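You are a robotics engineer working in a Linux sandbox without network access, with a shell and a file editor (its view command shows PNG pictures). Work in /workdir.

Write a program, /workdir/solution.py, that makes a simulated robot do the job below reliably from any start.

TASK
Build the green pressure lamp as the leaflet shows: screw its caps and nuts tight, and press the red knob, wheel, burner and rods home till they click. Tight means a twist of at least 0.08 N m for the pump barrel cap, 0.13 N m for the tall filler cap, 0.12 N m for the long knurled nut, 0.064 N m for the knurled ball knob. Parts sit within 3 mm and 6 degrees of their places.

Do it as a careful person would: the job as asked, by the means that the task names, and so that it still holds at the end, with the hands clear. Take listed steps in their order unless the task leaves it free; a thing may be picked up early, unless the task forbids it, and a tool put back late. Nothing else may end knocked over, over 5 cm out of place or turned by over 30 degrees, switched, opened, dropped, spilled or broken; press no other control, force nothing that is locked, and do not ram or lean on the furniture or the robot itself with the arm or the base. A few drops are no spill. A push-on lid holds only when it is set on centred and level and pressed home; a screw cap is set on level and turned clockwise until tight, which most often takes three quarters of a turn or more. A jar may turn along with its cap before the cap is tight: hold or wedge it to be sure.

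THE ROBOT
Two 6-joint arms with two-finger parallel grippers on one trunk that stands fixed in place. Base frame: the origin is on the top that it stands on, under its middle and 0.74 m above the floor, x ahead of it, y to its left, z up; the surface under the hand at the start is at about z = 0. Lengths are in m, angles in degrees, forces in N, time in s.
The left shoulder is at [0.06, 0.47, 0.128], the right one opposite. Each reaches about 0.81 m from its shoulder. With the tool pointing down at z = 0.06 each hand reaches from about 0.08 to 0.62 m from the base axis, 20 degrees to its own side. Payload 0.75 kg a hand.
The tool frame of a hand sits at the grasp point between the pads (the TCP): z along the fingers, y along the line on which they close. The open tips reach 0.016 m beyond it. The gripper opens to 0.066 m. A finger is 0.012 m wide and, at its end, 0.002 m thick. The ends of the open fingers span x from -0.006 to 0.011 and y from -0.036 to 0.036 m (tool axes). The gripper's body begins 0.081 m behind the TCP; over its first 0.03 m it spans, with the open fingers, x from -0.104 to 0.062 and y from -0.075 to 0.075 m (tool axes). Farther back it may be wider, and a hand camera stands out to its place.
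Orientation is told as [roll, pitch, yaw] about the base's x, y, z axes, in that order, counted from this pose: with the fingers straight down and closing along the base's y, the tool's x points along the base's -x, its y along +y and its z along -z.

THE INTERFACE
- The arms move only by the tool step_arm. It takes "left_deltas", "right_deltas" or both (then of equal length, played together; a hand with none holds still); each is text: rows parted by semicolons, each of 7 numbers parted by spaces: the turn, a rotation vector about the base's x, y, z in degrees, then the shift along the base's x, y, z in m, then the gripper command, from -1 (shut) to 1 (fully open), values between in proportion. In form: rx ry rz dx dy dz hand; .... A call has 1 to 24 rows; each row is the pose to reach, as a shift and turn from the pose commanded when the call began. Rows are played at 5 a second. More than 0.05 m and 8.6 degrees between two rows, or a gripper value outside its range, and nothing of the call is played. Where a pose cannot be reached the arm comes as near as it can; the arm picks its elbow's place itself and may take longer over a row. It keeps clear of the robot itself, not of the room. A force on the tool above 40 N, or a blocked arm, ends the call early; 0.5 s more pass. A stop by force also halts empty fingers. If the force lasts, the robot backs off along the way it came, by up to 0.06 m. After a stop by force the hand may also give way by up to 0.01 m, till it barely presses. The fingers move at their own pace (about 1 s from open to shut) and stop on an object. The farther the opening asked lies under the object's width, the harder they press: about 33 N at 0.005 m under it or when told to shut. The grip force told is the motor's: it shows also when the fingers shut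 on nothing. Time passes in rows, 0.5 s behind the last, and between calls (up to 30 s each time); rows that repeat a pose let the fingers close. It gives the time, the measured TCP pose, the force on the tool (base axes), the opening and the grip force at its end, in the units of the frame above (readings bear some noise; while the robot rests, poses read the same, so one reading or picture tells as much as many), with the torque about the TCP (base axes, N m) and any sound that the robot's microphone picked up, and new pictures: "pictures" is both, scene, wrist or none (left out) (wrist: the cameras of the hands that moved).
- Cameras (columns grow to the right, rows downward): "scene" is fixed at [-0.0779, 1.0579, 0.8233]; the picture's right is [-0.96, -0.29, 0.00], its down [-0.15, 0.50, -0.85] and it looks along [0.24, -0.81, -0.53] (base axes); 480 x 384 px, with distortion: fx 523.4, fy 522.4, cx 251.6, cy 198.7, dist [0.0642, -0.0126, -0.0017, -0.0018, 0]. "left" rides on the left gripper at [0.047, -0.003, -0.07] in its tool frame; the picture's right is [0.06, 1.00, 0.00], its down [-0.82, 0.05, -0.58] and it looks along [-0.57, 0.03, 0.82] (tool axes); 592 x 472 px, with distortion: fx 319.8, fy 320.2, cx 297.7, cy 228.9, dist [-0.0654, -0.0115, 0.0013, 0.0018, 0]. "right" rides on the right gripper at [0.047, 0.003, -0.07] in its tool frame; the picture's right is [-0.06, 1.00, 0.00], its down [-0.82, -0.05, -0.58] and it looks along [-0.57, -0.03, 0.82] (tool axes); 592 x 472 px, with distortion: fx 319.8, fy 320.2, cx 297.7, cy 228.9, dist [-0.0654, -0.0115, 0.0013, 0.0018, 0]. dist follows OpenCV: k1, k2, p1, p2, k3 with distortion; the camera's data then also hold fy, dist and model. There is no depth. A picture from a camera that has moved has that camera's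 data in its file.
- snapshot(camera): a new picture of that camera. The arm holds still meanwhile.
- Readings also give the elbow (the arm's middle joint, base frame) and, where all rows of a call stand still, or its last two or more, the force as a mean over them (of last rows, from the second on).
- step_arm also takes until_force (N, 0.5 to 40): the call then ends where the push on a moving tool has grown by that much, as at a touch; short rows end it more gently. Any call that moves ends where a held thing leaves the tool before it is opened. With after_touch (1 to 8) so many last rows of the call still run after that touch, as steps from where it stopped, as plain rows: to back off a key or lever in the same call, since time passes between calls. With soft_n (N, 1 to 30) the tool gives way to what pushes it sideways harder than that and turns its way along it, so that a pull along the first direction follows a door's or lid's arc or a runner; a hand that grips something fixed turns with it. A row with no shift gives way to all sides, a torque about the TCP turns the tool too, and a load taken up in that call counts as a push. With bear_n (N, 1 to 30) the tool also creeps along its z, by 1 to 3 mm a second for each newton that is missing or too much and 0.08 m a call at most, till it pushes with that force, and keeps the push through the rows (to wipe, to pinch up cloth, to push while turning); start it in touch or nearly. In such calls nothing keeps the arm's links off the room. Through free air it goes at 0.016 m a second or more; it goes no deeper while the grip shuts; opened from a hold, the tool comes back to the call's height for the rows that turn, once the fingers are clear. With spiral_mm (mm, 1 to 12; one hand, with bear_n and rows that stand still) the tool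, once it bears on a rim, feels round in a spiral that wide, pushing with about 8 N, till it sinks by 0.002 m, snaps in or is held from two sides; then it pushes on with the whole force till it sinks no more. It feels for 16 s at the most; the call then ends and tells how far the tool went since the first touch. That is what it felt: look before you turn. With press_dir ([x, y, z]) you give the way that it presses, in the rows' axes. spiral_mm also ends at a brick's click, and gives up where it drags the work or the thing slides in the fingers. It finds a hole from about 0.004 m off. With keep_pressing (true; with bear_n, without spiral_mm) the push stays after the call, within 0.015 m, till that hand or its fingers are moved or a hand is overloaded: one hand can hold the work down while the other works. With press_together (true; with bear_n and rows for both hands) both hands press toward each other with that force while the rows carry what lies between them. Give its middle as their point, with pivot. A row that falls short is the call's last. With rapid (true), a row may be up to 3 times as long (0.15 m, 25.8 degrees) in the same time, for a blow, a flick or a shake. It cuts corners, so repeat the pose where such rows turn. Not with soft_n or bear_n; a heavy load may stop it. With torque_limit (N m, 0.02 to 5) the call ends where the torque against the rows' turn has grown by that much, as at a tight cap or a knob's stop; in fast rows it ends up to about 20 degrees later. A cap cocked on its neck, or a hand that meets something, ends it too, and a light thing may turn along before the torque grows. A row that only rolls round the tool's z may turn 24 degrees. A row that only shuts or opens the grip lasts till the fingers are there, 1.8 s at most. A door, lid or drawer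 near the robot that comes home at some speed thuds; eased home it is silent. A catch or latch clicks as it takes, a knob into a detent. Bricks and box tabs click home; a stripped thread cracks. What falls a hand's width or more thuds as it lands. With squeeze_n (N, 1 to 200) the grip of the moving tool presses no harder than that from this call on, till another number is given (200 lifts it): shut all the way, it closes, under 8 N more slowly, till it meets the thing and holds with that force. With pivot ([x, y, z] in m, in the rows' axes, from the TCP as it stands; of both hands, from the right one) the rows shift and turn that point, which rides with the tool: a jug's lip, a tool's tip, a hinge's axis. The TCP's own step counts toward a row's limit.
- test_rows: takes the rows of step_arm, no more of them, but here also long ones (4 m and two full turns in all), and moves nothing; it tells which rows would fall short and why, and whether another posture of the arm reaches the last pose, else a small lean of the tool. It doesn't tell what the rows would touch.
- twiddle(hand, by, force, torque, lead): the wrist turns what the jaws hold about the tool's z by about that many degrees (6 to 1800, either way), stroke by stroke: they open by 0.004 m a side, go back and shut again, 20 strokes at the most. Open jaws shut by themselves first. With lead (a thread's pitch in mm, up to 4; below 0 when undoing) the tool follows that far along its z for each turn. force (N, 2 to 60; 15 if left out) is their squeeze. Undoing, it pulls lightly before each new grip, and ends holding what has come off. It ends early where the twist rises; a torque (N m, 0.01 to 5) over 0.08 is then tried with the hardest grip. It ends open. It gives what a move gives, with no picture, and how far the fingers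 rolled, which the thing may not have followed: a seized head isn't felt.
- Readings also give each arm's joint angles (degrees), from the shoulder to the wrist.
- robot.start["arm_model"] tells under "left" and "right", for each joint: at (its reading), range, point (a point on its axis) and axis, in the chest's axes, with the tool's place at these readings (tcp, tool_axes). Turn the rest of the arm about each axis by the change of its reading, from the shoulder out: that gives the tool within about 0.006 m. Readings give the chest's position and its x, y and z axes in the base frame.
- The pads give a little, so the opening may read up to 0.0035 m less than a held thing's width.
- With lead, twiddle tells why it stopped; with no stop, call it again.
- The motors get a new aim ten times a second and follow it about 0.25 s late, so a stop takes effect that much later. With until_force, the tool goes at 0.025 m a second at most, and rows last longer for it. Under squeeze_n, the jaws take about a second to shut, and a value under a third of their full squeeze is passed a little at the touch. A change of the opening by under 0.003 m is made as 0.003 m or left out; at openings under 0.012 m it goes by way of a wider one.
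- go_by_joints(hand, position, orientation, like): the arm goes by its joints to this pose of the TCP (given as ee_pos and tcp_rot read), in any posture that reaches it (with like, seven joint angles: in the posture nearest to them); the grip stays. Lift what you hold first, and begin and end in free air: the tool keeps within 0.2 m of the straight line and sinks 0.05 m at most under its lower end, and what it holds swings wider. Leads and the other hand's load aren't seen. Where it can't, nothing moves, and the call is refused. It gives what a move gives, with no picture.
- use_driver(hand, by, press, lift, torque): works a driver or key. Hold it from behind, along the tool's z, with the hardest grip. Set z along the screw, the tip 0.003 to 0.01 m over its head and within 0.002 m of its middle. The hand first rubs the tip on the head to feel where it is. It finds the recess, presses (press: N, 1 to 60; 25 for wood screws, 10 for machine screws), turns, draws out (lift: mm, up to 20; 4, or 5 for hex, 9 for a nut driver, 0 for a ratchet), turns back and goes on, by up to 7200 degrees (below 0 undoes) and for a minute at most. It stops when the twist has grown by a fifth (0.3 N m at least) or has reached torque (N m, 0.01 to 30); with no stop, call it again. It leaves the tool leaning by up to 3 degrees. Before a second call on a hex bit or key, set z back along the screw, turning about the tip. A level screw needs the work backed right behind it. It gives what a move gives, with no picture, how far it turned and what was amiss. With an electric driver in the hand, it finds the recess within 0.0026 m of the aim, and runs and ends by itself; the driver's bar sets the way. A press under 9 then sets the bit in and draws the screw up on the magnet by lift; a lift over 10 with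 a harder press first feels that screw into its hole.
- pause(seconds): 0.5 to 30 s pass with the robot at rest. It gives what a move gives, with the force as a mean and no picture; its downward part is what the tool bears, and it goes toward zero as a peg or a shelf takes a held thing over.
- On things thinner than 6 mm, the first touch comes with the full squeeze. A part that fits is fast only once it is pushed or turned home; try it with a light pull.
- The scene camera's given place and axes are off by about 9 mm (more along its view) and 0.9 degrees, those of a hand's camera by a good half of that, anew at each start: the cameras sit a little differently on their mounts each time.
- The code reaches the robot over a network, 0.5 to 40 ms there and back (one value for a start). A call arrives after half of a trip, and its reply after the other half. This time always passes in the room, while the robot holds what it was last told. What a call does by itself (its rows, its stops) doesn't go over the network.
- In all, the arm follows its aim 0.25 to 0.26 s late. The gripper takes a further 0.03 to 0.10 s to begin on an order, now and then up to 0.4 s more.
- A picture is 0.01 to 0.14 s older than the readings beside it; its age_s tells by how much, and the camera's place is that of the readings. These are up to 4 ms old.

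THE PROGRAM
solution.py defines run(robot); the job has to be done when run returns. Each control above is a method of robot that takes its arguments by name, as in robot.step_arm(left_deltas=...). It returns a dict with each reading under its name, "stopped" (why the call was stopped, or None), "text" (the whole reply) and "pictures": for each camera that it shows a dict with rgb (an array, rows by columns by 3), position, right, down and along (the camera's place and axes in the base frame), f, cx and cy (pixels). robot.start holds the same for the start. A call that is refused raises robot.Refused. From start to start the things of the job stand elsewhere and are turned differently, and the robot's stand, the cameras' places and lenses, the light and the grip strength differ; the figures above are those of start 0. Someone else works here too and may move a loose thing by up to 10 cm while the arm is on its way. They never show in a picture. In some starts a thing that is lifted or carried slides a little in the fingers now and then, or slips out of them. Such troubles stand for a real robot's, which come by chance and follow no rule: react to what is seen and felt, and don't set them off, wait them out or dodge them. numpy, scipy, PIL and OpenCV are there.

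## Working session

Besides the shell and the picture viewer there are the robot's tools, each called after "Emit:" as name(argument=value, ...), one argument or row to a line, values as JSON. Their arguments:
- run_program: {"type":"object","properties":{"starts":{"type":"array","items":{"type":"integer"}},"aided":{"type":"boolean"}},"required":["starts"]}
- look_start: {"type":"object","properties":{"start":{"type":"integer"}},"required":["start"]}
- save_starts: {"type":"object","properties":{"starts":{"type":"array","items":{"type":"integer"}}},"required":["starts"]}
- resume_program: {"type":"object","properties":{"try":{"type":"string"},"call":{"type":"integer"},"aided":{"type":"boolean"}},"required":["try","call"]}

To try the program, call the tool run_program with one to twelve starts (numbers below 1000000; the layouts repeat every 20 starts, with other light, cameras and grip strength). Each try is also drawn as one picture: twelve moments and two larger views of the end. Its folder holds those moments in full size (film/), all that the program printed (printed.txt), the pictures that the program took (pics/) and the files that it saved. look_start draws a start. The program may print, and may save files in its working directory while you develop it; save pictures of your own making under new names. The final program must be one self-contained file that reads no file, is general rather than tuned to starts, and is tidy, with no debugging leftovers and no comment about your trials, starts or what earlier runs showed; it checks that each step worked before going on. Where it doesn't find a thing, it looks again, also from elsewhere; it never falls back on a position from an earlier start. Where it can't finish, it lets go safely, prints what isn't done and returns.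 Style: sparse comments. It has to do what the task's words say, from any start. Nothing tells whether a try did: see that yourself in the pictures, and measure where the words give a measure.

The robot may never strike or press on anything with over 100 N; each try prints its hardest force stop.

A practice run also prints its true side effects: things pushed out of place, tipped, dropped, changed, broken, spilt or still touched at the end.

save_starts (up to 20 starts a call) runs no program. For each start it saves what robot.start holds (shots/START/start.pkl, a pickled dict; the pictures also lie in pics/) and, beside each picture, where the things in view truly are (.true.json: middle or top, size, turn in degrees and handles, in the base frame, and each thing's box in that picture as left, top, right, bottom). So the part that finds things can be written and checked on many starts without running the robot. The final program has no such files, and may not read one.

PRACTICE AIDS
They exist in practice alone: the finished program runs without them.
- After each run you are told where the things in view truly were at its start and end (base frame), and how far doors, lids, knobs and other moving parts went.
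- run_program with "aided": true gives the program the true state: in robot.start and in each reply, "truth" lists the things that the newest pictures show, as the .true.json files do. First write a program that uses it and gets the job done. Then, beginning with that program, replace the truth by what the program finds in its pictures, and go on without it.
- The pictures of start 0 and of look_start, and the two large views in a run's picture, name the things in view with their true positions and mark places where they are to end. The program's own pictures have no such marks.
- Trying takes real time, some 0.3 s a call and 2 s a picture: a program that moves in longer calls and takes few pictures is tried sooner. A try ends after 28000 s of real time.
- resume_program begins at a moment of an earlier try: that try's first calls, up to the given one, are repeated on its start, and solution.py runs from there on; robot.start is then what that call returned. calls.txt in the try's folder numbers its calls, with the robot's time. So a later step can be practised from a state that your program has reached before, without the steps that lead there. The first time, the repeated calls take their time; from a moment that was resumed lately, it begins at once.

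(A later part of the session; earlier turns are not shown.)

```bash
cd /workdir/dev; cat p7_plan.py p8_survey.py
```

```text
# ---------------------------------------------------------------- planning

LEAFLET = np.array([(0.255 + 0.65 * z, y, z) for y in np.arange(-0.2, 0.221, 0.03) for z in np.arange(0, 0.25, 0.03)])
HAND_CLOUD = np.vstack([hull.cloud(15 * MM) for hull in HAND])
STRAIN = np.array([1.0, 1.0, 0.8, 0.5, 0.4, 0.25])
WIDE = 15 * MM


def floor(P):
    """The height of the board, of the table, or of the clutter that may lie at the board's ends."""
    x, y = P[..., 0], np.abs(P[..., 1])
    return np.where(y > 0.45, 0.08, np.where((np.abs(x - 0.03) < 0.162) & (y < 0.413), BOARD_TOP * MM, 0))


def strain(Q):
    """How near the joints are to their limits, from 0 upward; infinite beyond them."""
    room = np.nan_to_num(np.minimum(Q - LIMITS[0], LIMITS[1] - Q), nan=-1)
    stretch = 5 * np.exp(-np.abs(Q[..., 2] - LIMITS[0, 2]) / (13 * DEG))
    return np.where(room.min(-1) > 0, np.exp(-np.abs(room) / (10 * DEG)).sum(-1) + stretch, np.inf)


def between(A, B, pitch=4 * MM):
    """Poses along the straight line from A to B."""
    d = gap(B, A)
    return np.array([nudge(A, d * s) for s in np.linspace(0, 1, 2 + int(max(norm(d[:3]), 0.1 * norm(d[3:])) / pitch))])


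class Room:
    """What one arm has to keep clear of, as points with radii."""

    def __init__(self, arm, skip=(), close=(), postures=()):
        """The things in close may be come near to; postures are those that the other arm is going to take."""
        self.arm, other = arm, arm.other
        foot = apply(arm.base, -arm.shoulder)
        groups = [(LEAFLET, 0.02), (np.linspace(foot, foot + 0.7 * Z, 24), 0.055)]
        groups += [(apply(t.T, t.cloud), 0) for t in arm.world.things.values() if t not in (*skip, *close, arm.held)]
        for q in [other.q] * (other not in skip) + list(postures):
            T, joints = other.posed(q)
            groups += [(apply(T, HAND_CLOUD), 0.01), *[(apply(T @ t.local, t.cloud[::2]), 0.003) for t in other.fingers],
                       (np.linspace(joints[1:3], joints[2:4], 12).reshape(-1, 3), 0.055)]
        self.strict = sum(len(points) for points, _ in groups)
        groups += [(apply(t.T, t.cloud), 0) for t in close]
        self.points = np.vstack([points for points, _ in groups]).astype(np.float32)
        self.radii = np.concatenate([np.full(len(points), radius) for points, radius in groups])
        self.tree = cKDTree(self.points)

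    def margins(self, Q, opening, load=None):
        """How far the hand and its load (points in the tool's axes) stay clear at each posture."""
        margins = np.full(len(Q), -1.0)
        valid = np.flatnonzero(np.isfinite(strain(Q)))
        for k in np.array_split(valid, len(valid) // 24 + 1) if len(valid) else ():
            margins[k] = self.measure(*self.arm.posed(Q[k]), opening, load)
        return margins

    def measure(self, T, joints, opening, load):
        t, R = T[:, None, :3, 3], T[:, :3, :3]
        corners = np.vstack([h.corners for h in HAND] +
                            [h.corners + side * Y * opening / 2 for side in (-1, 1) for h in FINGERS[side]])
        corners = corners @ R.swapaxes(1, 2) + t
        out = corners[..., 2] - floor(corners)
        out[:, -32:] += 4 * MM * (out[:, -32:] > 1.2 * MM) * (self.strict < len(self.points))
        out = np.minimum(out.min(1), 0.04)
        out = np.minimum.reduce([out, joints[:, 2, 1] + 0.53, joints[:, 3, 2] - 0.07, 0.21 - joints[:, 3, 0]])
        near = np.flatnonzero(((self.points > corners.min((0, 1)) - 0.08) & (self.points < corners.max((0, 1)) + 0.08)).all(1))
        local = (self.points[near] - t.astype(np.float32)) @ R.astype(np.float32)
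        local[..., 1] = np.abs(local[..., 1])
        pose, k = np.nonzero((np.abs(local + np.float32([0.02, 0, 0.11])) < np.float32([0.15, 0.13, 0.17])).all(2))
        p, k = local[pose, k], near[k]
        far = np.minimum.reduce([(hull.planes[:, :3] @ (p - shift).T + hull.planes[:, 3:]).max(0) - spare
                                 for hulls, shift, spare in ((HAND, 0, 3 * MM), (FINGERS[1], Y * opening / 2, 0))
                                 for hull in hulls]) - self.radii[k]
        np.minimum.at(out, pose, far + 5 * MM * (k >= self.strict) * (far > 0.7 * MM))
        links = np.linspace(joints[:, 2], joints[:, 3], 6, axis=1)
        groups = [(links, 0.045)] + ([] if load is None else [(load @ R.swapaxes(1, 2) + t, 0)])
        for points, radius in groups:
            far, k = self.tree.query(points, distance_upper_bound=radius + 0.05)
            far = np.minimum(far - self.radii[k % len(self.radii)], points[..., 2] - floor(points))
            out = np.minimum(out, far.min(1) - radius)
        return out

    def route(self, goal, opening):
        """A clear joint path from where the arm is, by a lazily checked road map."""
        arm = self.arm
        load = None if arm.held is None else apply(arm.held.local, arm.held.outline)
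        ends = np.array([arm.q.clip(LIMITS[0] + 1e-3, LIMITS[1] - 1e-3), goal])
        tight, tips = self.margins(ends, opening, load), arm.posed(ends)[0][:, :3, 3]

        def leg(a, b):
            return np.linspace(a, b, 2 + int(norm((b - a) * [0.7, 0.7, 0.5, 0.3, 0.3, 0.12]) / 0.012))

        def clear(Q):
            away = norm(arm.posed(Q)[0][:, None, :3, 3] - tips, axis=2)
            need = np.minimum((tight - 1.5 * MM + 0.2 * away).min(1), WIDE)
            return all((self.margins(Q[k::4], opening, load) >= need[k::4]).all() for k in (2, 0, 1, 3))

        if clear(leg(*ends)):
            return leg(*ends)
        for count in (60, 300):
            along = RANDOM.uniform(-0.4, 1.4, (count, 1)).clip(0, 1)
            Q = ends[0] + along * (ends[1] - ends[0])
            T = arm.posed(Q)[0]
            T[:, :3, 3] += RANDOM.uniform((-1, -1, 0), 1, (count, 3)) ** 3 * [0.15, 0.15, 0] + RANDOM.random((count, 1)) * 0.22 * Z
            Q = np.r_[arm.solve(T), Q + RANDOM.normal([0, -20, -5, 0, 0, 0], [20, 15, 15, 8, 15, 15], Q.shape) * DEG]
            Q = np.r_[ends, Q[self.margins(Q, opening, load) > WIDE + 3 * MM]]
            cost = norm((Q[:, None] - Q) * STRAIN, axis=2) + 0.15
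            passed = set()
            for _ in range(count * 2):
                length, before = dijkstra(cost, indices=1, return_predecessors=True)
                if not np.isfinite(length[0]):
                    break
                path = [0]
                while path[-1] != 1:
                    path.append(before[path[-1]])
                for a, b in zip(path, path[1:]):
                    if (a, b) not in passed and not clear(leg(Q[a], Q[b])):
                        cost[a, b] = cost[b, a] = np.inf
                        break
                    passed.add((a, b))
                else:
                    return np.vstack([leg(Q[a], Q[b]) for a, b in zip(path, path[1:])])
        raise Trouble(f'the {arm.side} arm finds no clear way')


def travel(arm, goal, opening=None):
    """Goes to a posture through free air."""
    path = Room(arm).route(goal, max(arm.opening, opening or 0))
    path[0] = arm.q
    if opening is not None:
        arm.hand = 2 * opening / OPEN - 1
    if not arm.follow(path, 30 * MM if arm.held is None else 24 * MM, True):
        raise Trouble(f'the {arm.side} arm was stopped on its way')
    if not arm.sure and Room(arm).margins(arm.q[None], arm.opening)[0] > 12 * MM:
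        arm.anchor()


def line(arm, goal, stride=15 * MM):
    """Moves the tool straight to a pose."""
    Q = arm.solve(between(arm.T, goal))
    if not np.isfinite(Q).all() or np.abs(np.diff(Q, axis=0)).max() > 20 * DEG:
        raise Trouble(f'the {arm.side} arm cannot reach that far')
    if not arm.follow(Q - Q[0] + arm.q, stride):
        raise Trouble(f'the {arm.side} arm was stopped')


def creep(arm, goal, point):
    """One small move to the goal, minding most where a point of the tool gets to, and sparing joints that would
    have to turn back. Returns whether there was anything to gain."""
    weight = 1 / np.r_[0.15 * MM, 0.15 * MM, 0.5 * MM, 0.4 * DEG, 0.4 * DEG, 0.4 * DEG]
    e = weight * gap(goal @ frame(point), arm.T @ frame(point))
    J = weight[:, None] * lever(-arm.T[:3, :3] @ point) @ np.kron(np.eye(2), arm.base[:3, :3]) @ arm.J
    least, best = e @ e - 3, None
    for free in np.array(list(itertools.product((0, 1), repeat=6))[1:]):
        dq = np.linalg.solve((J * free).T @ (J * free) + np.eye(6) / DEG ** 2, (J * free).T @ e)
        cost = norm(J @ dq - e) ** 2 + free @ ((np.sign(dq) != arm.slack) * [2, 30, 15, 2, 3, 1] + 0.2)
        if cost < least:
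            least, best = cost, dq
    say('     creep', e / weight / np.r_[[MM] * 3, [DEG] * 3], None if best is None else best / DEG, arm.slack, arm.force)  #D
    if best is not None and not arm.follow(np.array([arm.q, arm.q + best]), 4 * MM):
        raise Trouble(f'the {arm.side} arm was stopped')
    return best is not None


def above(arm, goal, point):
    return apply(arm.T, point)[2] - apply(goal, point)[2]


def steer(arm, goal, point, steps=4, spare=1.2 * MM):
    """Creeps to the goal; the tool may stay under it by spare."""
    for _ in range(steps):
        height = above(arm, goal, point)
        if not creep(arm, shifted(goal, np.clip(height, -spare, 0) * Z), point):
            break


def lower(arm, goal, point):
    """Creeps down the upright line to the goal, or until the tool meets something; returns how far it fell short."""
    calm = max(arm.force[2], 3.0)
    for _ in range(60):
        height = above(arm, goal, point)
        stride = min(height, 2.5 * MM) if height < 9 * MM else min(height - 6.5 * MM, 10 * MM)
        if height < 0.7 * MM or not creep(arm, shifted(goal, (height - stride) * Z), point):
            break
        if height - above(arm, goal, point) > 0.7 * stride:
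            calm = min(max(arm.force[2], 2.0), calm + 1.5)
        if arm.force[2] > calm + 6:
            break
    return above(arm, goal, point)


def sights(arm, target, distances, slopes):
    """Postures from which the camera sees the target clear of the fingers, with each one's line of sight."""
    grid = itertools.product(np.arange(0, 360, 15.0), slopes, (0, -35, 35, -70, 70, -110, 110), distances)
    way, slope, roll, far = (np.array(list(grid)) * [DEG, DEG, DEG, 1]).T
    V = spins(Z, way) @ spins(Y, np.pi / 2 + slope)
    R = V @ spins(Z, roll) @ rot(Y * 17 * DEG)
    Q = arm.solve(frames(target - far[:, None] * V[:, :, 2] - R @ arm.mount[:3, 3], R))
    k = np.isfinite(strain(Q))
    return Q[k], V[k, :, 2], far[k], roll[k]


def visit(arm, Q, cost, suits=None):
    """Goes to the cheapest of the postures Q that is clear and suits."""
    room = Room(arm)
    order = np.argsort(cost + 0.6 * strain(Q) + 0.15 * norm((Q - arm.q) * STRAIN, axis=1))[:1200]
    for k in np.array_split(order, len(order) // 24 + 1):
        for i in k[room.margins(Q[k], OPEN) > WIDE + 8 * MM]:
            if suits is None or suits(i):
                return travel(arm, Q[i], OPEN)
    raise Trouble(f'the {arm.side} arm finds no place to look from')


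def aim(arm, target, way, slope, far):
    """Points the camera at the target, as nearly as it can along that heading and slope (degrees)."""
    Q, lines, distance, roll = sights(arm, target, far * np.array([0.85, 1, 1.2]), slope + np.array([-24, -12, 0, 10]))
    wish = heading(way * DEG) * np.cos(slope * DEG) - Z * np.sin(slope * DEG)
    visit(arm, Q, 2 * norm(lines - wish, axis=1) + 2 * np.abs(distance / far - 1) + 0.3 * np.abs(roll))


# ---------------------------------------------------------------- looking round

SURVEY = [('left', (-30, 170), -30, 65), ('left', (0, 260), -80, 55), ('left', (-150, -40), -80, 55),
          ('right', (-140, -110), 70, 65), ('right', (-160, -240), 100, 70), ('right', (-20, -150), 100, 65),
          ('right', (40, -160), 30, 62), ('right', (110, -300), 0, 58), ('right', (-30, -320), 20, 70),
          ('right', (-50, -320), -40, 60), ('right', (40, -350), -50, 65)]


def look(arm):
    """Takes a picture and places it by what stands firm."""
    view = arm.world.snap(arm)
    view.placed = arm.world.register(view)
    return view


def get_bearings(world):
    tank, views = world.put('tank', spot(0, 0, BOARD_TOP), spread([0.7, 0.7, 0.1], [0.1, 0.1, 1])), []
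    for arm, side in ((world.left, 1), (world.right, -1)):
        for way, slope in ((-60, 55), (-40, 62), (-80, 50), (-55, 68)):
            aim(arm, np.array([0, 0.04 * side, 0.06]), way * side, slope, 0.3)
            view = world.snap(arm)
            any(world.fit([view], arm.fingers, 0.6, spread(0.3, 0.3)) > 0.6 for _ in range(3))
            before = world.save()
            lock(world, view, 100)
            if world.register(view, [world.board, tank], 0.47):
                views.append(view)
                break
            world.load(before)
        else:
            raise Trouble('the tank is not to be seen')
    return views


def survey(world):
    """Finds the board, both arms' errors and the parts."""
    views = get_bearings(world)
    for name, T in HOMES.items():
        if name not in ZONES:
            world.put(name, T, spread([0.7, 0.7, 0.1], [0.5, 0.5, 1]))
    for side, at, way, slope in SURVEY:
        arm = getattr(world, side)
        aim(arm, np.r_[at, 15] * MM, way, slope, 0.3)
        views.append(look(arm))
    for _ in range(2):
        find(world, {name: zone for name, zone in ZONES.items() if name not in world.things}, views)


def by_nearness(world, point):
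    return sorted(world.arms, key=lambda arm: norm(arm.base[:2, 3] - point[:2]))


def seek(world, step):
    """Looks for a part where it was seen last, and then ever farther from there."""
    name, seat = step.name, step.place.pose(world)
    last = world.last_seen.get(name, frame(np.r_[np.mean(ZONES.get(name, np.zeros((2, 2))), 0) * MM, 0]))
    start, views = last[:2, 3] / MM, []
    tiles = sorted(itertools.product((-220, -20, 160), range(-400, 401, 200)), key=lambda at: norm(at - start))
    for at, half in [(start, 130), *[(tile, 110) for tile in tiles]]:
        target = np.r_[at, 15] * MM
        for turn in (-50, 50, 0):
            for arm in by_nearness(world, target):
                out = target - arm.base[:3, 3]
                with contextlib.suppress(Trouble):
                    aim(arm, target, np.arctan2(out[1], out[0]) / DEG + turn, 62, 0.28)
                    views.append(look(arm))
                    break
        find(world, {name: np.add(at, [[-half], [half]])}, views[-6:], True, [last, seat])
        if name in world.things:
            world.things[name].firm = False
            return
    raise Trouble(f'the {name} is nowhere to be seen')


def darkness(view, part, known, height):
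    """How dark the part's end at this height is, between the radii of a narrow and a wide hole; 0 where unseen."""
    P = apply(part.T, [4.7 * MM * heading(a) + height * Z for a in np.arange(12) * np.pi / 6])
    eye, uv = view.T[:3, 3], view.project(P)
    seen = view.within(uv) & (cast([part, *known, *view.hands], eye, unit(P - eye))[0] > norm(P - eye, axis=1) - 0.5 * MM)
    face = abs(unit(eye - P[0]) @ part.T[:3, 2])
    return face * (evidence(HOLE, view.tones(view.sample(view.rgb, uv[None])[0])) * seen).mean()


def inspect(world, part):
    """Looks closely at a part from two sides, and makes out which end is which."""
    views, axis, known = [], part.T[:3, 2], [t for t in world.things.values() if t is not part]
    middle, outline = apply(part.T, part.middle), apply(part.T, part.outline)

    def suits(i):
        eye = middle - far[i] * lines[i]
        return (cast(known, eye, unit(outline - eye))[0] > norm(outline - eye, axis=1) - 2 * MM).mean() > clear

    for clear, arm in itertools.product((0.85, 0.85, 0.5, 0.1), by_nearness(world, middle)):
        if len(views) < 2:
            Q, lines, far, roll = sights(arm, middle, np.array([0.13, 0.18, 0.24]) + part.sizes.max(), (28, 40, 52, 64))
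            cost = 4 * np.abs(np.abs(lines @ axis) - 0.72) + 6 * far + 0.2 * np.abs(roll)
            for view in views:
                cost += 5 * np.maximum(lines @ unit(middle - view.T[:3, 3]) - 0.6, 0)
            with contextlib.suppress(Trouble):
                visit(arm, Q, cost, suits)
                views.append(look(arm))
    ghosts = [part.at(part.T @ frame(part.middle, R) @ frame(-part.middle)) for R in (np.eye(3), rot(X * np.pi))]
    ghosts = ghosts[:1 if part.name in LARGE else 2]
    shares = [polish(ghost, views, known, spread(2, 5))[0] for ghost in ghosts]
    merits = np.array(shares) + 0.04 * np.array([ghost.T[2, 2] for ghost in ghosts])
    if part.name == 'nut':
        merits += [sum(darkness(view, ghost, known, 0) - darkness(view, ghost, known, 2 * part.middle[2]) for view in views)
                   for ghost in ghosts]
    say('  inspect', part.name, np.array(shares), merits, pose(ghosts[merits.argmax()].T))  #D
    if max(shares) < enough(part.name) - 0.08:
        world.lose(part)
        raise Trouble(f'the {part.name} is not where it was')
    T, host = ghosts[merits.argmax()].T, world.things['tank'] if middle[2] > 0.07 else world.board
    if len(part.shapes) == 1 and abs(T[2, 2]) < 0.9:
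        T = T @ spot(0, 0, 0, np.arctan2(T[2, 1], T[2, 0]) / DEG)
    world.put(part.name, inv(host.T) @ T, spread(0.7, 1.5), host).firm = True
```

```bash
cd /workdir/dev; cat p9_grasp.py
```

```text
# ---------------------------------------------------------------- the leaflet (millimetres and degrees)

class Place:
    """A pose in the frame of a host. A part gets there from above, through gates: at each, a height on its own axis
    (the mouth) meets a point of another thing. A turn by period makes no difference (0: no turn does)."""

    def __init__(self, host, local, gates, period=0):
        self.host, self.local, self.period = host, local, period
        self.gates = [(mouth * MM, guide, np.array(point) * MM) for mouth, guide, point in gates]

    def pose(self, world, part=None):
        """The place in the board's frame, turned as nearly as may be like the part."""
        T = world.things[self.host].T @ self.local
        if part is None:
            return T
        R = T[:3, :3].T @ swing(part.T[:3, 2], T[:3, 2]) @ part.T[:3, :3]
        yaw = np.arctan2(R[1, 0], R[0, 0]) / DEG
        return T @ spot(0, 0, 0, self.period * round(yaw / self.period) if self.period else yaw)

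    def heights(self, world):
        """How far above the place the part meets each gate."""
        level = self.pose(world)[2, 3]
        return [apply(world.things[guide].T, point)[2] - mouth - level for mouth, guide, point in self.gates]

    def lift(self, world):
        return max(self.heights(world)) + 18 * MM


class Grip:
    """The fingers close on width, radius away from the part's axis, and reach down to the height low."""

    def __init__(self, width, low, radius=0.0):
        self.width, self.low, self.radius = width * MM, low * MM, radius * MM

    def holds(self, arm):
        return max(self.width - 4 * MM, 0.8 * MM) < arm.opening < self.width + 3 * MM


class Step:
    """One part: where on the tank it is set down, and how much deeper it then goes: screwed to a twist,
    pressed with the fingers on a ledge, or by its own weight."""

    def __init__(self, name, at, gates, grip, period=0, deeper=0.0, twist=0.0, ledge=None):
        self.name, self.place, self.grip = name, Place('tank', spot(*at), gates, period), grip
        self.deeper, self.twist, self.ledge = deeper * MM, twist, ledge
        self.falls = bool(deeper and not twist and not ledge)

    def offset(self, world):
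        """How far the part is from its final place: sideways, upward and in angle."""
        part = world.things[self.name]
        d = gap(part.T, self.place.pose(world, part))
        return norm(d[:2]), d[2] + self.deeper, norm(d[3:])

    def rests(self, world):
        """Whether the part is set down in its place."""
        aside, height, angle = self.offset(world)
        return aside < 3 * MM and -3 * MM < height < 2.5 * MM + self.deeper * (not self.falls) and angle < 7 * DEG


PUMP, FILLER, VALVE, FEED, MIDDLE = (0, -58), (0, 58), (-58, 0), (-27, 0), (0, 0)
PISTON, JET, STEM = ('plunger', (0, 0, 64.6)), ('generator', (0, 0, 82)), ('burner', (0, 0, 156.7))
STEPS = [
    Step('plunger', (*PUMP, 28.2), [(0, 'tank', (*PUMP, 76))], Grip(5.9, 52)),
    Step('pump cap', (*PUMP, 72.7), [(0, *PISTON), (11, *PISTON), (0, 'tank', (*PUMP, 76))], Grip(27, 3.5),
         deeper=4.9, twist=0.08),
    Step('knob', (*PUMP, 87.6), [(0, *PISTON)], Grip(19.6, 3.5), deeper=1.5, ledge=Grip(0, 18.5)),
    Step('strainer', (*FILLER, 67), [(0, 'tank', (*FILLER, 79.7))], Grip(20.9, 14.5)),
    Step('wheel', (*VALVE, 78), [(0, 'tank', (*VALVE, 84))], Grip(28.3, 3.5), deeper=1.8, ledge=Grip(0, 16.8)),
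    Step('filler cap', (*FILLER, 74), [(0, 'strainer', (0, 0, 20.1)), (0, 'tank', (*FILLER, 79.7))], Grip(29, 8),
         deeper=4.8, twist=0.13),
    Step('collar', (*MIDDLE, 64), [(0, 'tank', (*MIDDLE, 126)), (0, 'tank', (*MIDDLE, 92))], Grip(1.9, 32, 39.1)),
    Step('plate', (*MIDDLE, 110.2), [(0, 'tank', (*MIDDLE, 126))], Grip(2.3, 3.8, 51.8), period=360),
    Step('baffle', (*MIDDLE, 113), [(0, 'tank', (*MIDDLE, 126))], Grip(25.7, 3.8), period=360),
    Step('generator', (*FEED, 116.2), [(0, 'tank', (*FEED, 126))], Grip(5.7, 52)),
    Step('nut', (*FEED, 120), [(0, *JET), (26, *JET), (0, 'tank', (*FEED, 129))], Grip(20.6, 13),
         deeper=4.5, twist=0.12),
    Step('burner', (*MIDDLE, 115.3), [(0, 'tank', (*MIDDLE, 123.1))], Grip(5.9, 103), period=360,
         deeper=1.7, ledge=Grip(5.9, 100)),
    *[Step(f'rod {k + 1}', (*at, 114), [(0, 'plate', (*at, 12.8))], Grip(5.9, 66), deeper=1.5, ledge=Grip(4.7, 88))
      for k, at in enumerate(BOSSES)],
    Step('globe', (*MIDDLE, 112.6), [(0, *STEM), (0, 'plate', (0, 0, 105)), (0, 'plate', (0, 0, 8.5))],
         Grip(2.6, 84, 47.8)),
    Step('ring', (*MIDDLE, 209), [(0, *STEM), (0, 'globe', (0, 0, 99))], Grip(2.1, 4, 51.8), period=90, deeper=11.7),
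    Step('hood', (*MIDDLE, 205.5), [(0, *STEM), (46, *STEM)], Grip(58, 37)),
    Step('ball', (*MIDDLE, 265.6), [(0, *STEM)], Grip(25, 5), deeper=3.2, twist=0.064),
]
ROD_RACKS = [spot(*at, 12) for at in (*ROD_RACK, (-10, -255))]
RACKS = {'plunger': [HOMES['plunger']], 'burner': [HOMES['burner']], 'generator': [HOMES['generator']],
         **{f'rod {k + 1}': ROD_RACKS for k in range(4)}}
ANCHORS = np.array([(-70, -240, 0), (-70, 160, 0), (-180, -110, 0)]) * MM


def stations(world, part, lying):
    """Free places where a part can be put down, to be taken afresh."""
    others = [t for t in world.things.values() if t is not part]
    if part.name in RACKS and not lying:
        places = [Place('board', T, [(0, 'board', (*T[:2, 3] / MM, 26))]) for T in RACKS[part.name]]
        if part.name.startswith('rod'):
            places += [step.place for step in STEPS if step.name.startswith('rod') and step.name != part.name]
        return [place for place in places if all(norm(t.T[:3, 3] - place.pose(world)[:3, 3]) > 12 * MM for t in others)]
    turns = [rot(Z * yaw * DEG) @ rot(Y * 90 * DEG) for yaw in range(0, 360, 45)] if lying else [np.eye(3)]
    cloud = (part.cloud - part.middle) @ turns[0].T
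    clutter = cKDTree(np.vstack([apply(t.T, t.cloud)[:, :2] for t in others]))
    places = []
    for anchor in ANCHORS:
        spots = anchor + square(60, 10)
        room = clutter.query(spots[:, :2])[0] - norm(cloud[:, :2], axis=1).max()
        k = np.argmax(np.minimum(room, 30 * MM) - 0.15 * norm(spots - anchor, axis=1))
        for R in turns if room[k] > 8 * MM else ():
            T = frame(spots[k] + (floor(spots[k]) - cloud[:, 2].min()) * Z - R @ part.middle, R)
            places.append(Place('board', T, [(0, 'board', T[:3, 3] / MM + 6 * Z)]))
    return places


# ---------------------------------------------------------------- choosing grasps

LEANS, TURNS = np.arange(-170, 181, 10) * DEG, np.arange(24) * 15 * DEG
PAD, AXLE = np.array([2.5, 0, 9.8]) * MM, np.array([0.5, 0, 9.8]) * MM
DEPTH, TIP, PLAY = 5.5 * MM, 5.1 * MM, 4 * MM


def grasps(grip, pad=PAD):
    """The tool's poses in the part's frame, by lean, wall and turn."""
    lean, wall, turn = np.meshgrid(LEANS, (-1, 1) if grip.radius else (0,), TURNS, indexing='ij')
    R = spins(Z, turn) @ spins(Y, np.pi - lean)
    height = grip.low + np.maximum(DEPTH * np.cos(lean) + TIP * np.abs(np.sin(lean)), 3 * MM)
    return frames(height[..., None] * Z + wall[..., None] * grip.radius * R[..., 1] - R @ pad, R)


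def rate(room, T, rise, opening):
    """The cost of each tool pose, reached from rise above it; infinite where it cannot be had. Also gives the postures."""
    shape, T = T.shape[:-2], T.reshape(-1, 4, 4)
    Q = np.array([room.arm.solve(frames(T[:, :3, 3] + h * Z, T[:, :3, :3])) for h in levels(rise)])
    cost = strain(Q).max(0) + (np.arccos(-T[:, 2, 2].clip(-1, 1)) / (45 * DEG)) ** 2 + 3 * T[:, 2, 1] ** 2
    cost[(T[:, 2, 2] > -0.15) | (np.abs(T[:, 2, 1]) > 0.6) | ~(np.ptp(Q, axis=0).max(1) < 70 * DEG)] = np.inf
    tightest = np.full(len(T), 1.0)
    for postures in Q:
        k = np.flatnonzero(np.isfinite(cost) & (tightest > 1.2 * MM))
        tightest[k] = np.minimum(tightest[k], room.margins(postures[k], opening))
    cost += np.where(tightest > 1.2 * MM, 4 * np.exp(-np.abs(tightest) / (3 * MM)), np.inf)
    return cost.reshape(shape), Q[0].reshape(*shape, 6)


def levels(rise):
    return np.linspace(0, rise, 3 + int(rise / 0.06))


def column(arm, T, rise):
    """The postures on the way up from a tool pose."""
    return list(arm.solve(np.array([shifted(T, h * Z) for h in levels(rise)])))


def headroom(grip, part):
    """How far the hand has to rise to be clear of the part."""
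    return max(0.035, apply(part.T, part.cloud)[:, 2].max() - apply(part.T, Z * grip.low)[2] + 0.018)


def reaches(arm, grip, part, pad=PAD):
    """The costs and postures of all grasps of a part where it is."""
    room = Room(arm, [arm.other], [part, arm.world.board])
    return rate(room, part.T @ grasps(grip, pad), headroom(grip, part), grip.width + 2 * PLAY)


def sweeps(cost, Q):
    """For each grasp of a cap: the cost of the best clockwise stroke that begins with it, and its angle."""
    worst, best, angle = cost, np.full(cost.shape, np.inf), np.zeros(cost.shape)
    for n in range(1, 13):
        smooth = np.abs(np.roll(Q, n, -2) - np.roll(Q, n - 1, -2)).max(-1) < 40 * DEG
        worst = np.maximum(worst, np.where(smooth, np.roll(cost, n, -1), np.inf))
        better = worst + 12 / n < best
        best, angle = np.where(better, worst + 12 / n, best), np.where(better, n * 15 * DEG, angle)
    return best, angle


class Plan:
    """The one of the grasps G that serves best both to take a part and to put it at a place."""

    def __init__(self, arm, grip, part, place, G, picks):
        world = arm.world
        self.arm, self.place, self.lift, target = arm, place, place.lift(world), place.pose(world)
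        T = target @ G
        T[~np.isfinite(picks).any(-1)] = np.nan
        room = Room(arm, [arm.other, part], [part.at(target), world.board])
        puts, Q = rate(room, T, self.lift, grip.width + 1.5 * PLAY)
        link = np.where((np.subtract.outer(np.arange(24), np.arange(24)) * 15) % (place.period or 15), np.inf, 0)
        total = picks[..., None] + puts[..., None, :] + link
        lean, wall, first, second = np.unravel_index(total.argmin(), total.shape)
        self.cost, self.grasp = total.min(), G[lean, wall, first]
        self.target = T[lean, wall, second] @ inv(self.grasp)
        self.text = '%s to %s %s cost %.1f = %.1f + %.1f lean %.0f turn %.0f>%.0f %s' % (arm.side, place.host, pose(place.local), self.cost, picks[lean, wall, first], puts[lean, wall, second], LEANS[lean] / DEG, first * 15, second * 15, (Q[lean, wall, second] / DEG).round())  #D


def plans(world, grip, part, places):
    """The feasible ways to get the part to one of the places, the cheapest first."""
    found = []
    for arm in world.arms if places else ():
        if part is arm.held:
            G = frames(np.zeros(3), spins(Z, TURNS))[None, None] @ inv(part.local)
            picks = np.where(TURNS, np.inf, 0)[None, None]
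        elif part is not arm.other.held:
            G, picks = grasps(grip), reaches(arm, grip, part)[0]
        if part is not arm.other.held and np.isfinite(picks).any():
            found += [Plan(arm, grip, part, place, G, picks) for place in places]
    return sorted((plan for plan in found if np.isfinite(plan.cost)), key=lambda plan: plan.cost)


def choose(world, step, direct=True):
    """The plan that takes the part to its place or, where no good grasp serves for that, to a station on the way."""
    part = world.things[step.name]
    found = plans(world, step.grip, part, [step.place] * direct)[:1]
    for lying, good in ((False, 9), (True, 16)):
        if any(plan.cost < good for plan in found) or (lying and part.name == 'burner'):
            break
        for plan in plans(world, step.grip, part, stations(world, part, lying)):
            world.things[step.name] = ghost = part.at(plan.target)
            onward = plans(world, step.grip, ghost, [step.place])
            world.things[step.name] = part
            plan.cost += 1 + (onward[0].cost if onward else 50)
            found.append(plan)
            if plan.cost < 12:
                break
    if not found:
        raise Trouble(f'no grasp serves for the {step.name}')
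    say('  plan', step.name, min(found, key=lambda plan: plan.cost).text, 'total %.1f' % min(plan.cost for plan in found))  #D
    return min(found, key=lambda plan: plan.cost)


def watch(arm, part, poses, grasp, opening, postures):
    """Brings the idle arm to where it best sees the part, held at the poses, clear of the other arm's postures."""
    worker, stages = arm.other, []

    def insight(eye, q, ghost, hiding):
        view = copy.copy(eye.view)
        view.T = eye.posed(q)[0] @ eye.mount
        edges = Edges(view, [ghost], hiding, 6.0)
        J = np.c_[edges.push, np.cross(edges.P - ghost.T[:3, 3], edges.push)]
        return J.T @ J * 15 / (len(J) + 40)

    def doubt(q):
        fingers = arm.bulk(q, OPEN)[:2]
        variances = [np.diag(np.linalg.inv(known + insight(arm, q, ghost, scene + fingers)))
                     for ghost, scene, known in stages]
        return np.average(np.sqrt(variances) @ np.r_[np.array([1, 1, 0.4]) / MM, np.array([0.4, 0.4, 0]) / DEG],
                          weights=weights)

    for T in poses:
        ghost, q = part.at(T), worker.solve(T @ grasp)
        scene = [t for t in arm.world.things.values() if t is not part] + [ghost] + worker.bulk(q, opening)
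        stages.append((ghost, scene, np.linalg.inv(spread(2, 4)) + 0.1 * insight(worker, q, ghost, scene[:-2])))
    weights = (3, 1)[:len(poses)]
    target = np.average([apply(T, 0.7 * part.middle) for T in poses], 0, weights)
    Q, _, far, roll = sights(arm, target, np.array([0.14, 0.18, 0.24, 0.33]) + part.sizes.max() / 2, (14, 26, 38, 52))
    cost = 0.1 * np.abs(roll) + 0.3 * strain(Q) + 0.1 * norm((Q - arm.q) * STRAIN, axis=1)
    room, tried = Room(arm, postures=postures), []
    order = np.argsort(cost + 3 * far + RANDOM.random(len(Q)))[:900]
    for k in np.array_split(order, len(order) // 30 + 1):
        if len(tried) < 50:
            tried += [(cost[i] + doubt(Q[i]), i) for i in k[room.margins(Q[k], OPEN) > WIDE + 8 * MM]]
    if not tried:
        raise Trouble(f'the {arm.side} arm finds no place to look from')
    say('  watch', len(tried), 'best %.2f' % min(tried)[0], 'own %.2f' % cost[min(tried)[1]], 'far %.2f' % far[min(tried)[1]])  #D
    travel(arm, Q[min(tried)[1]], OPEN)
```

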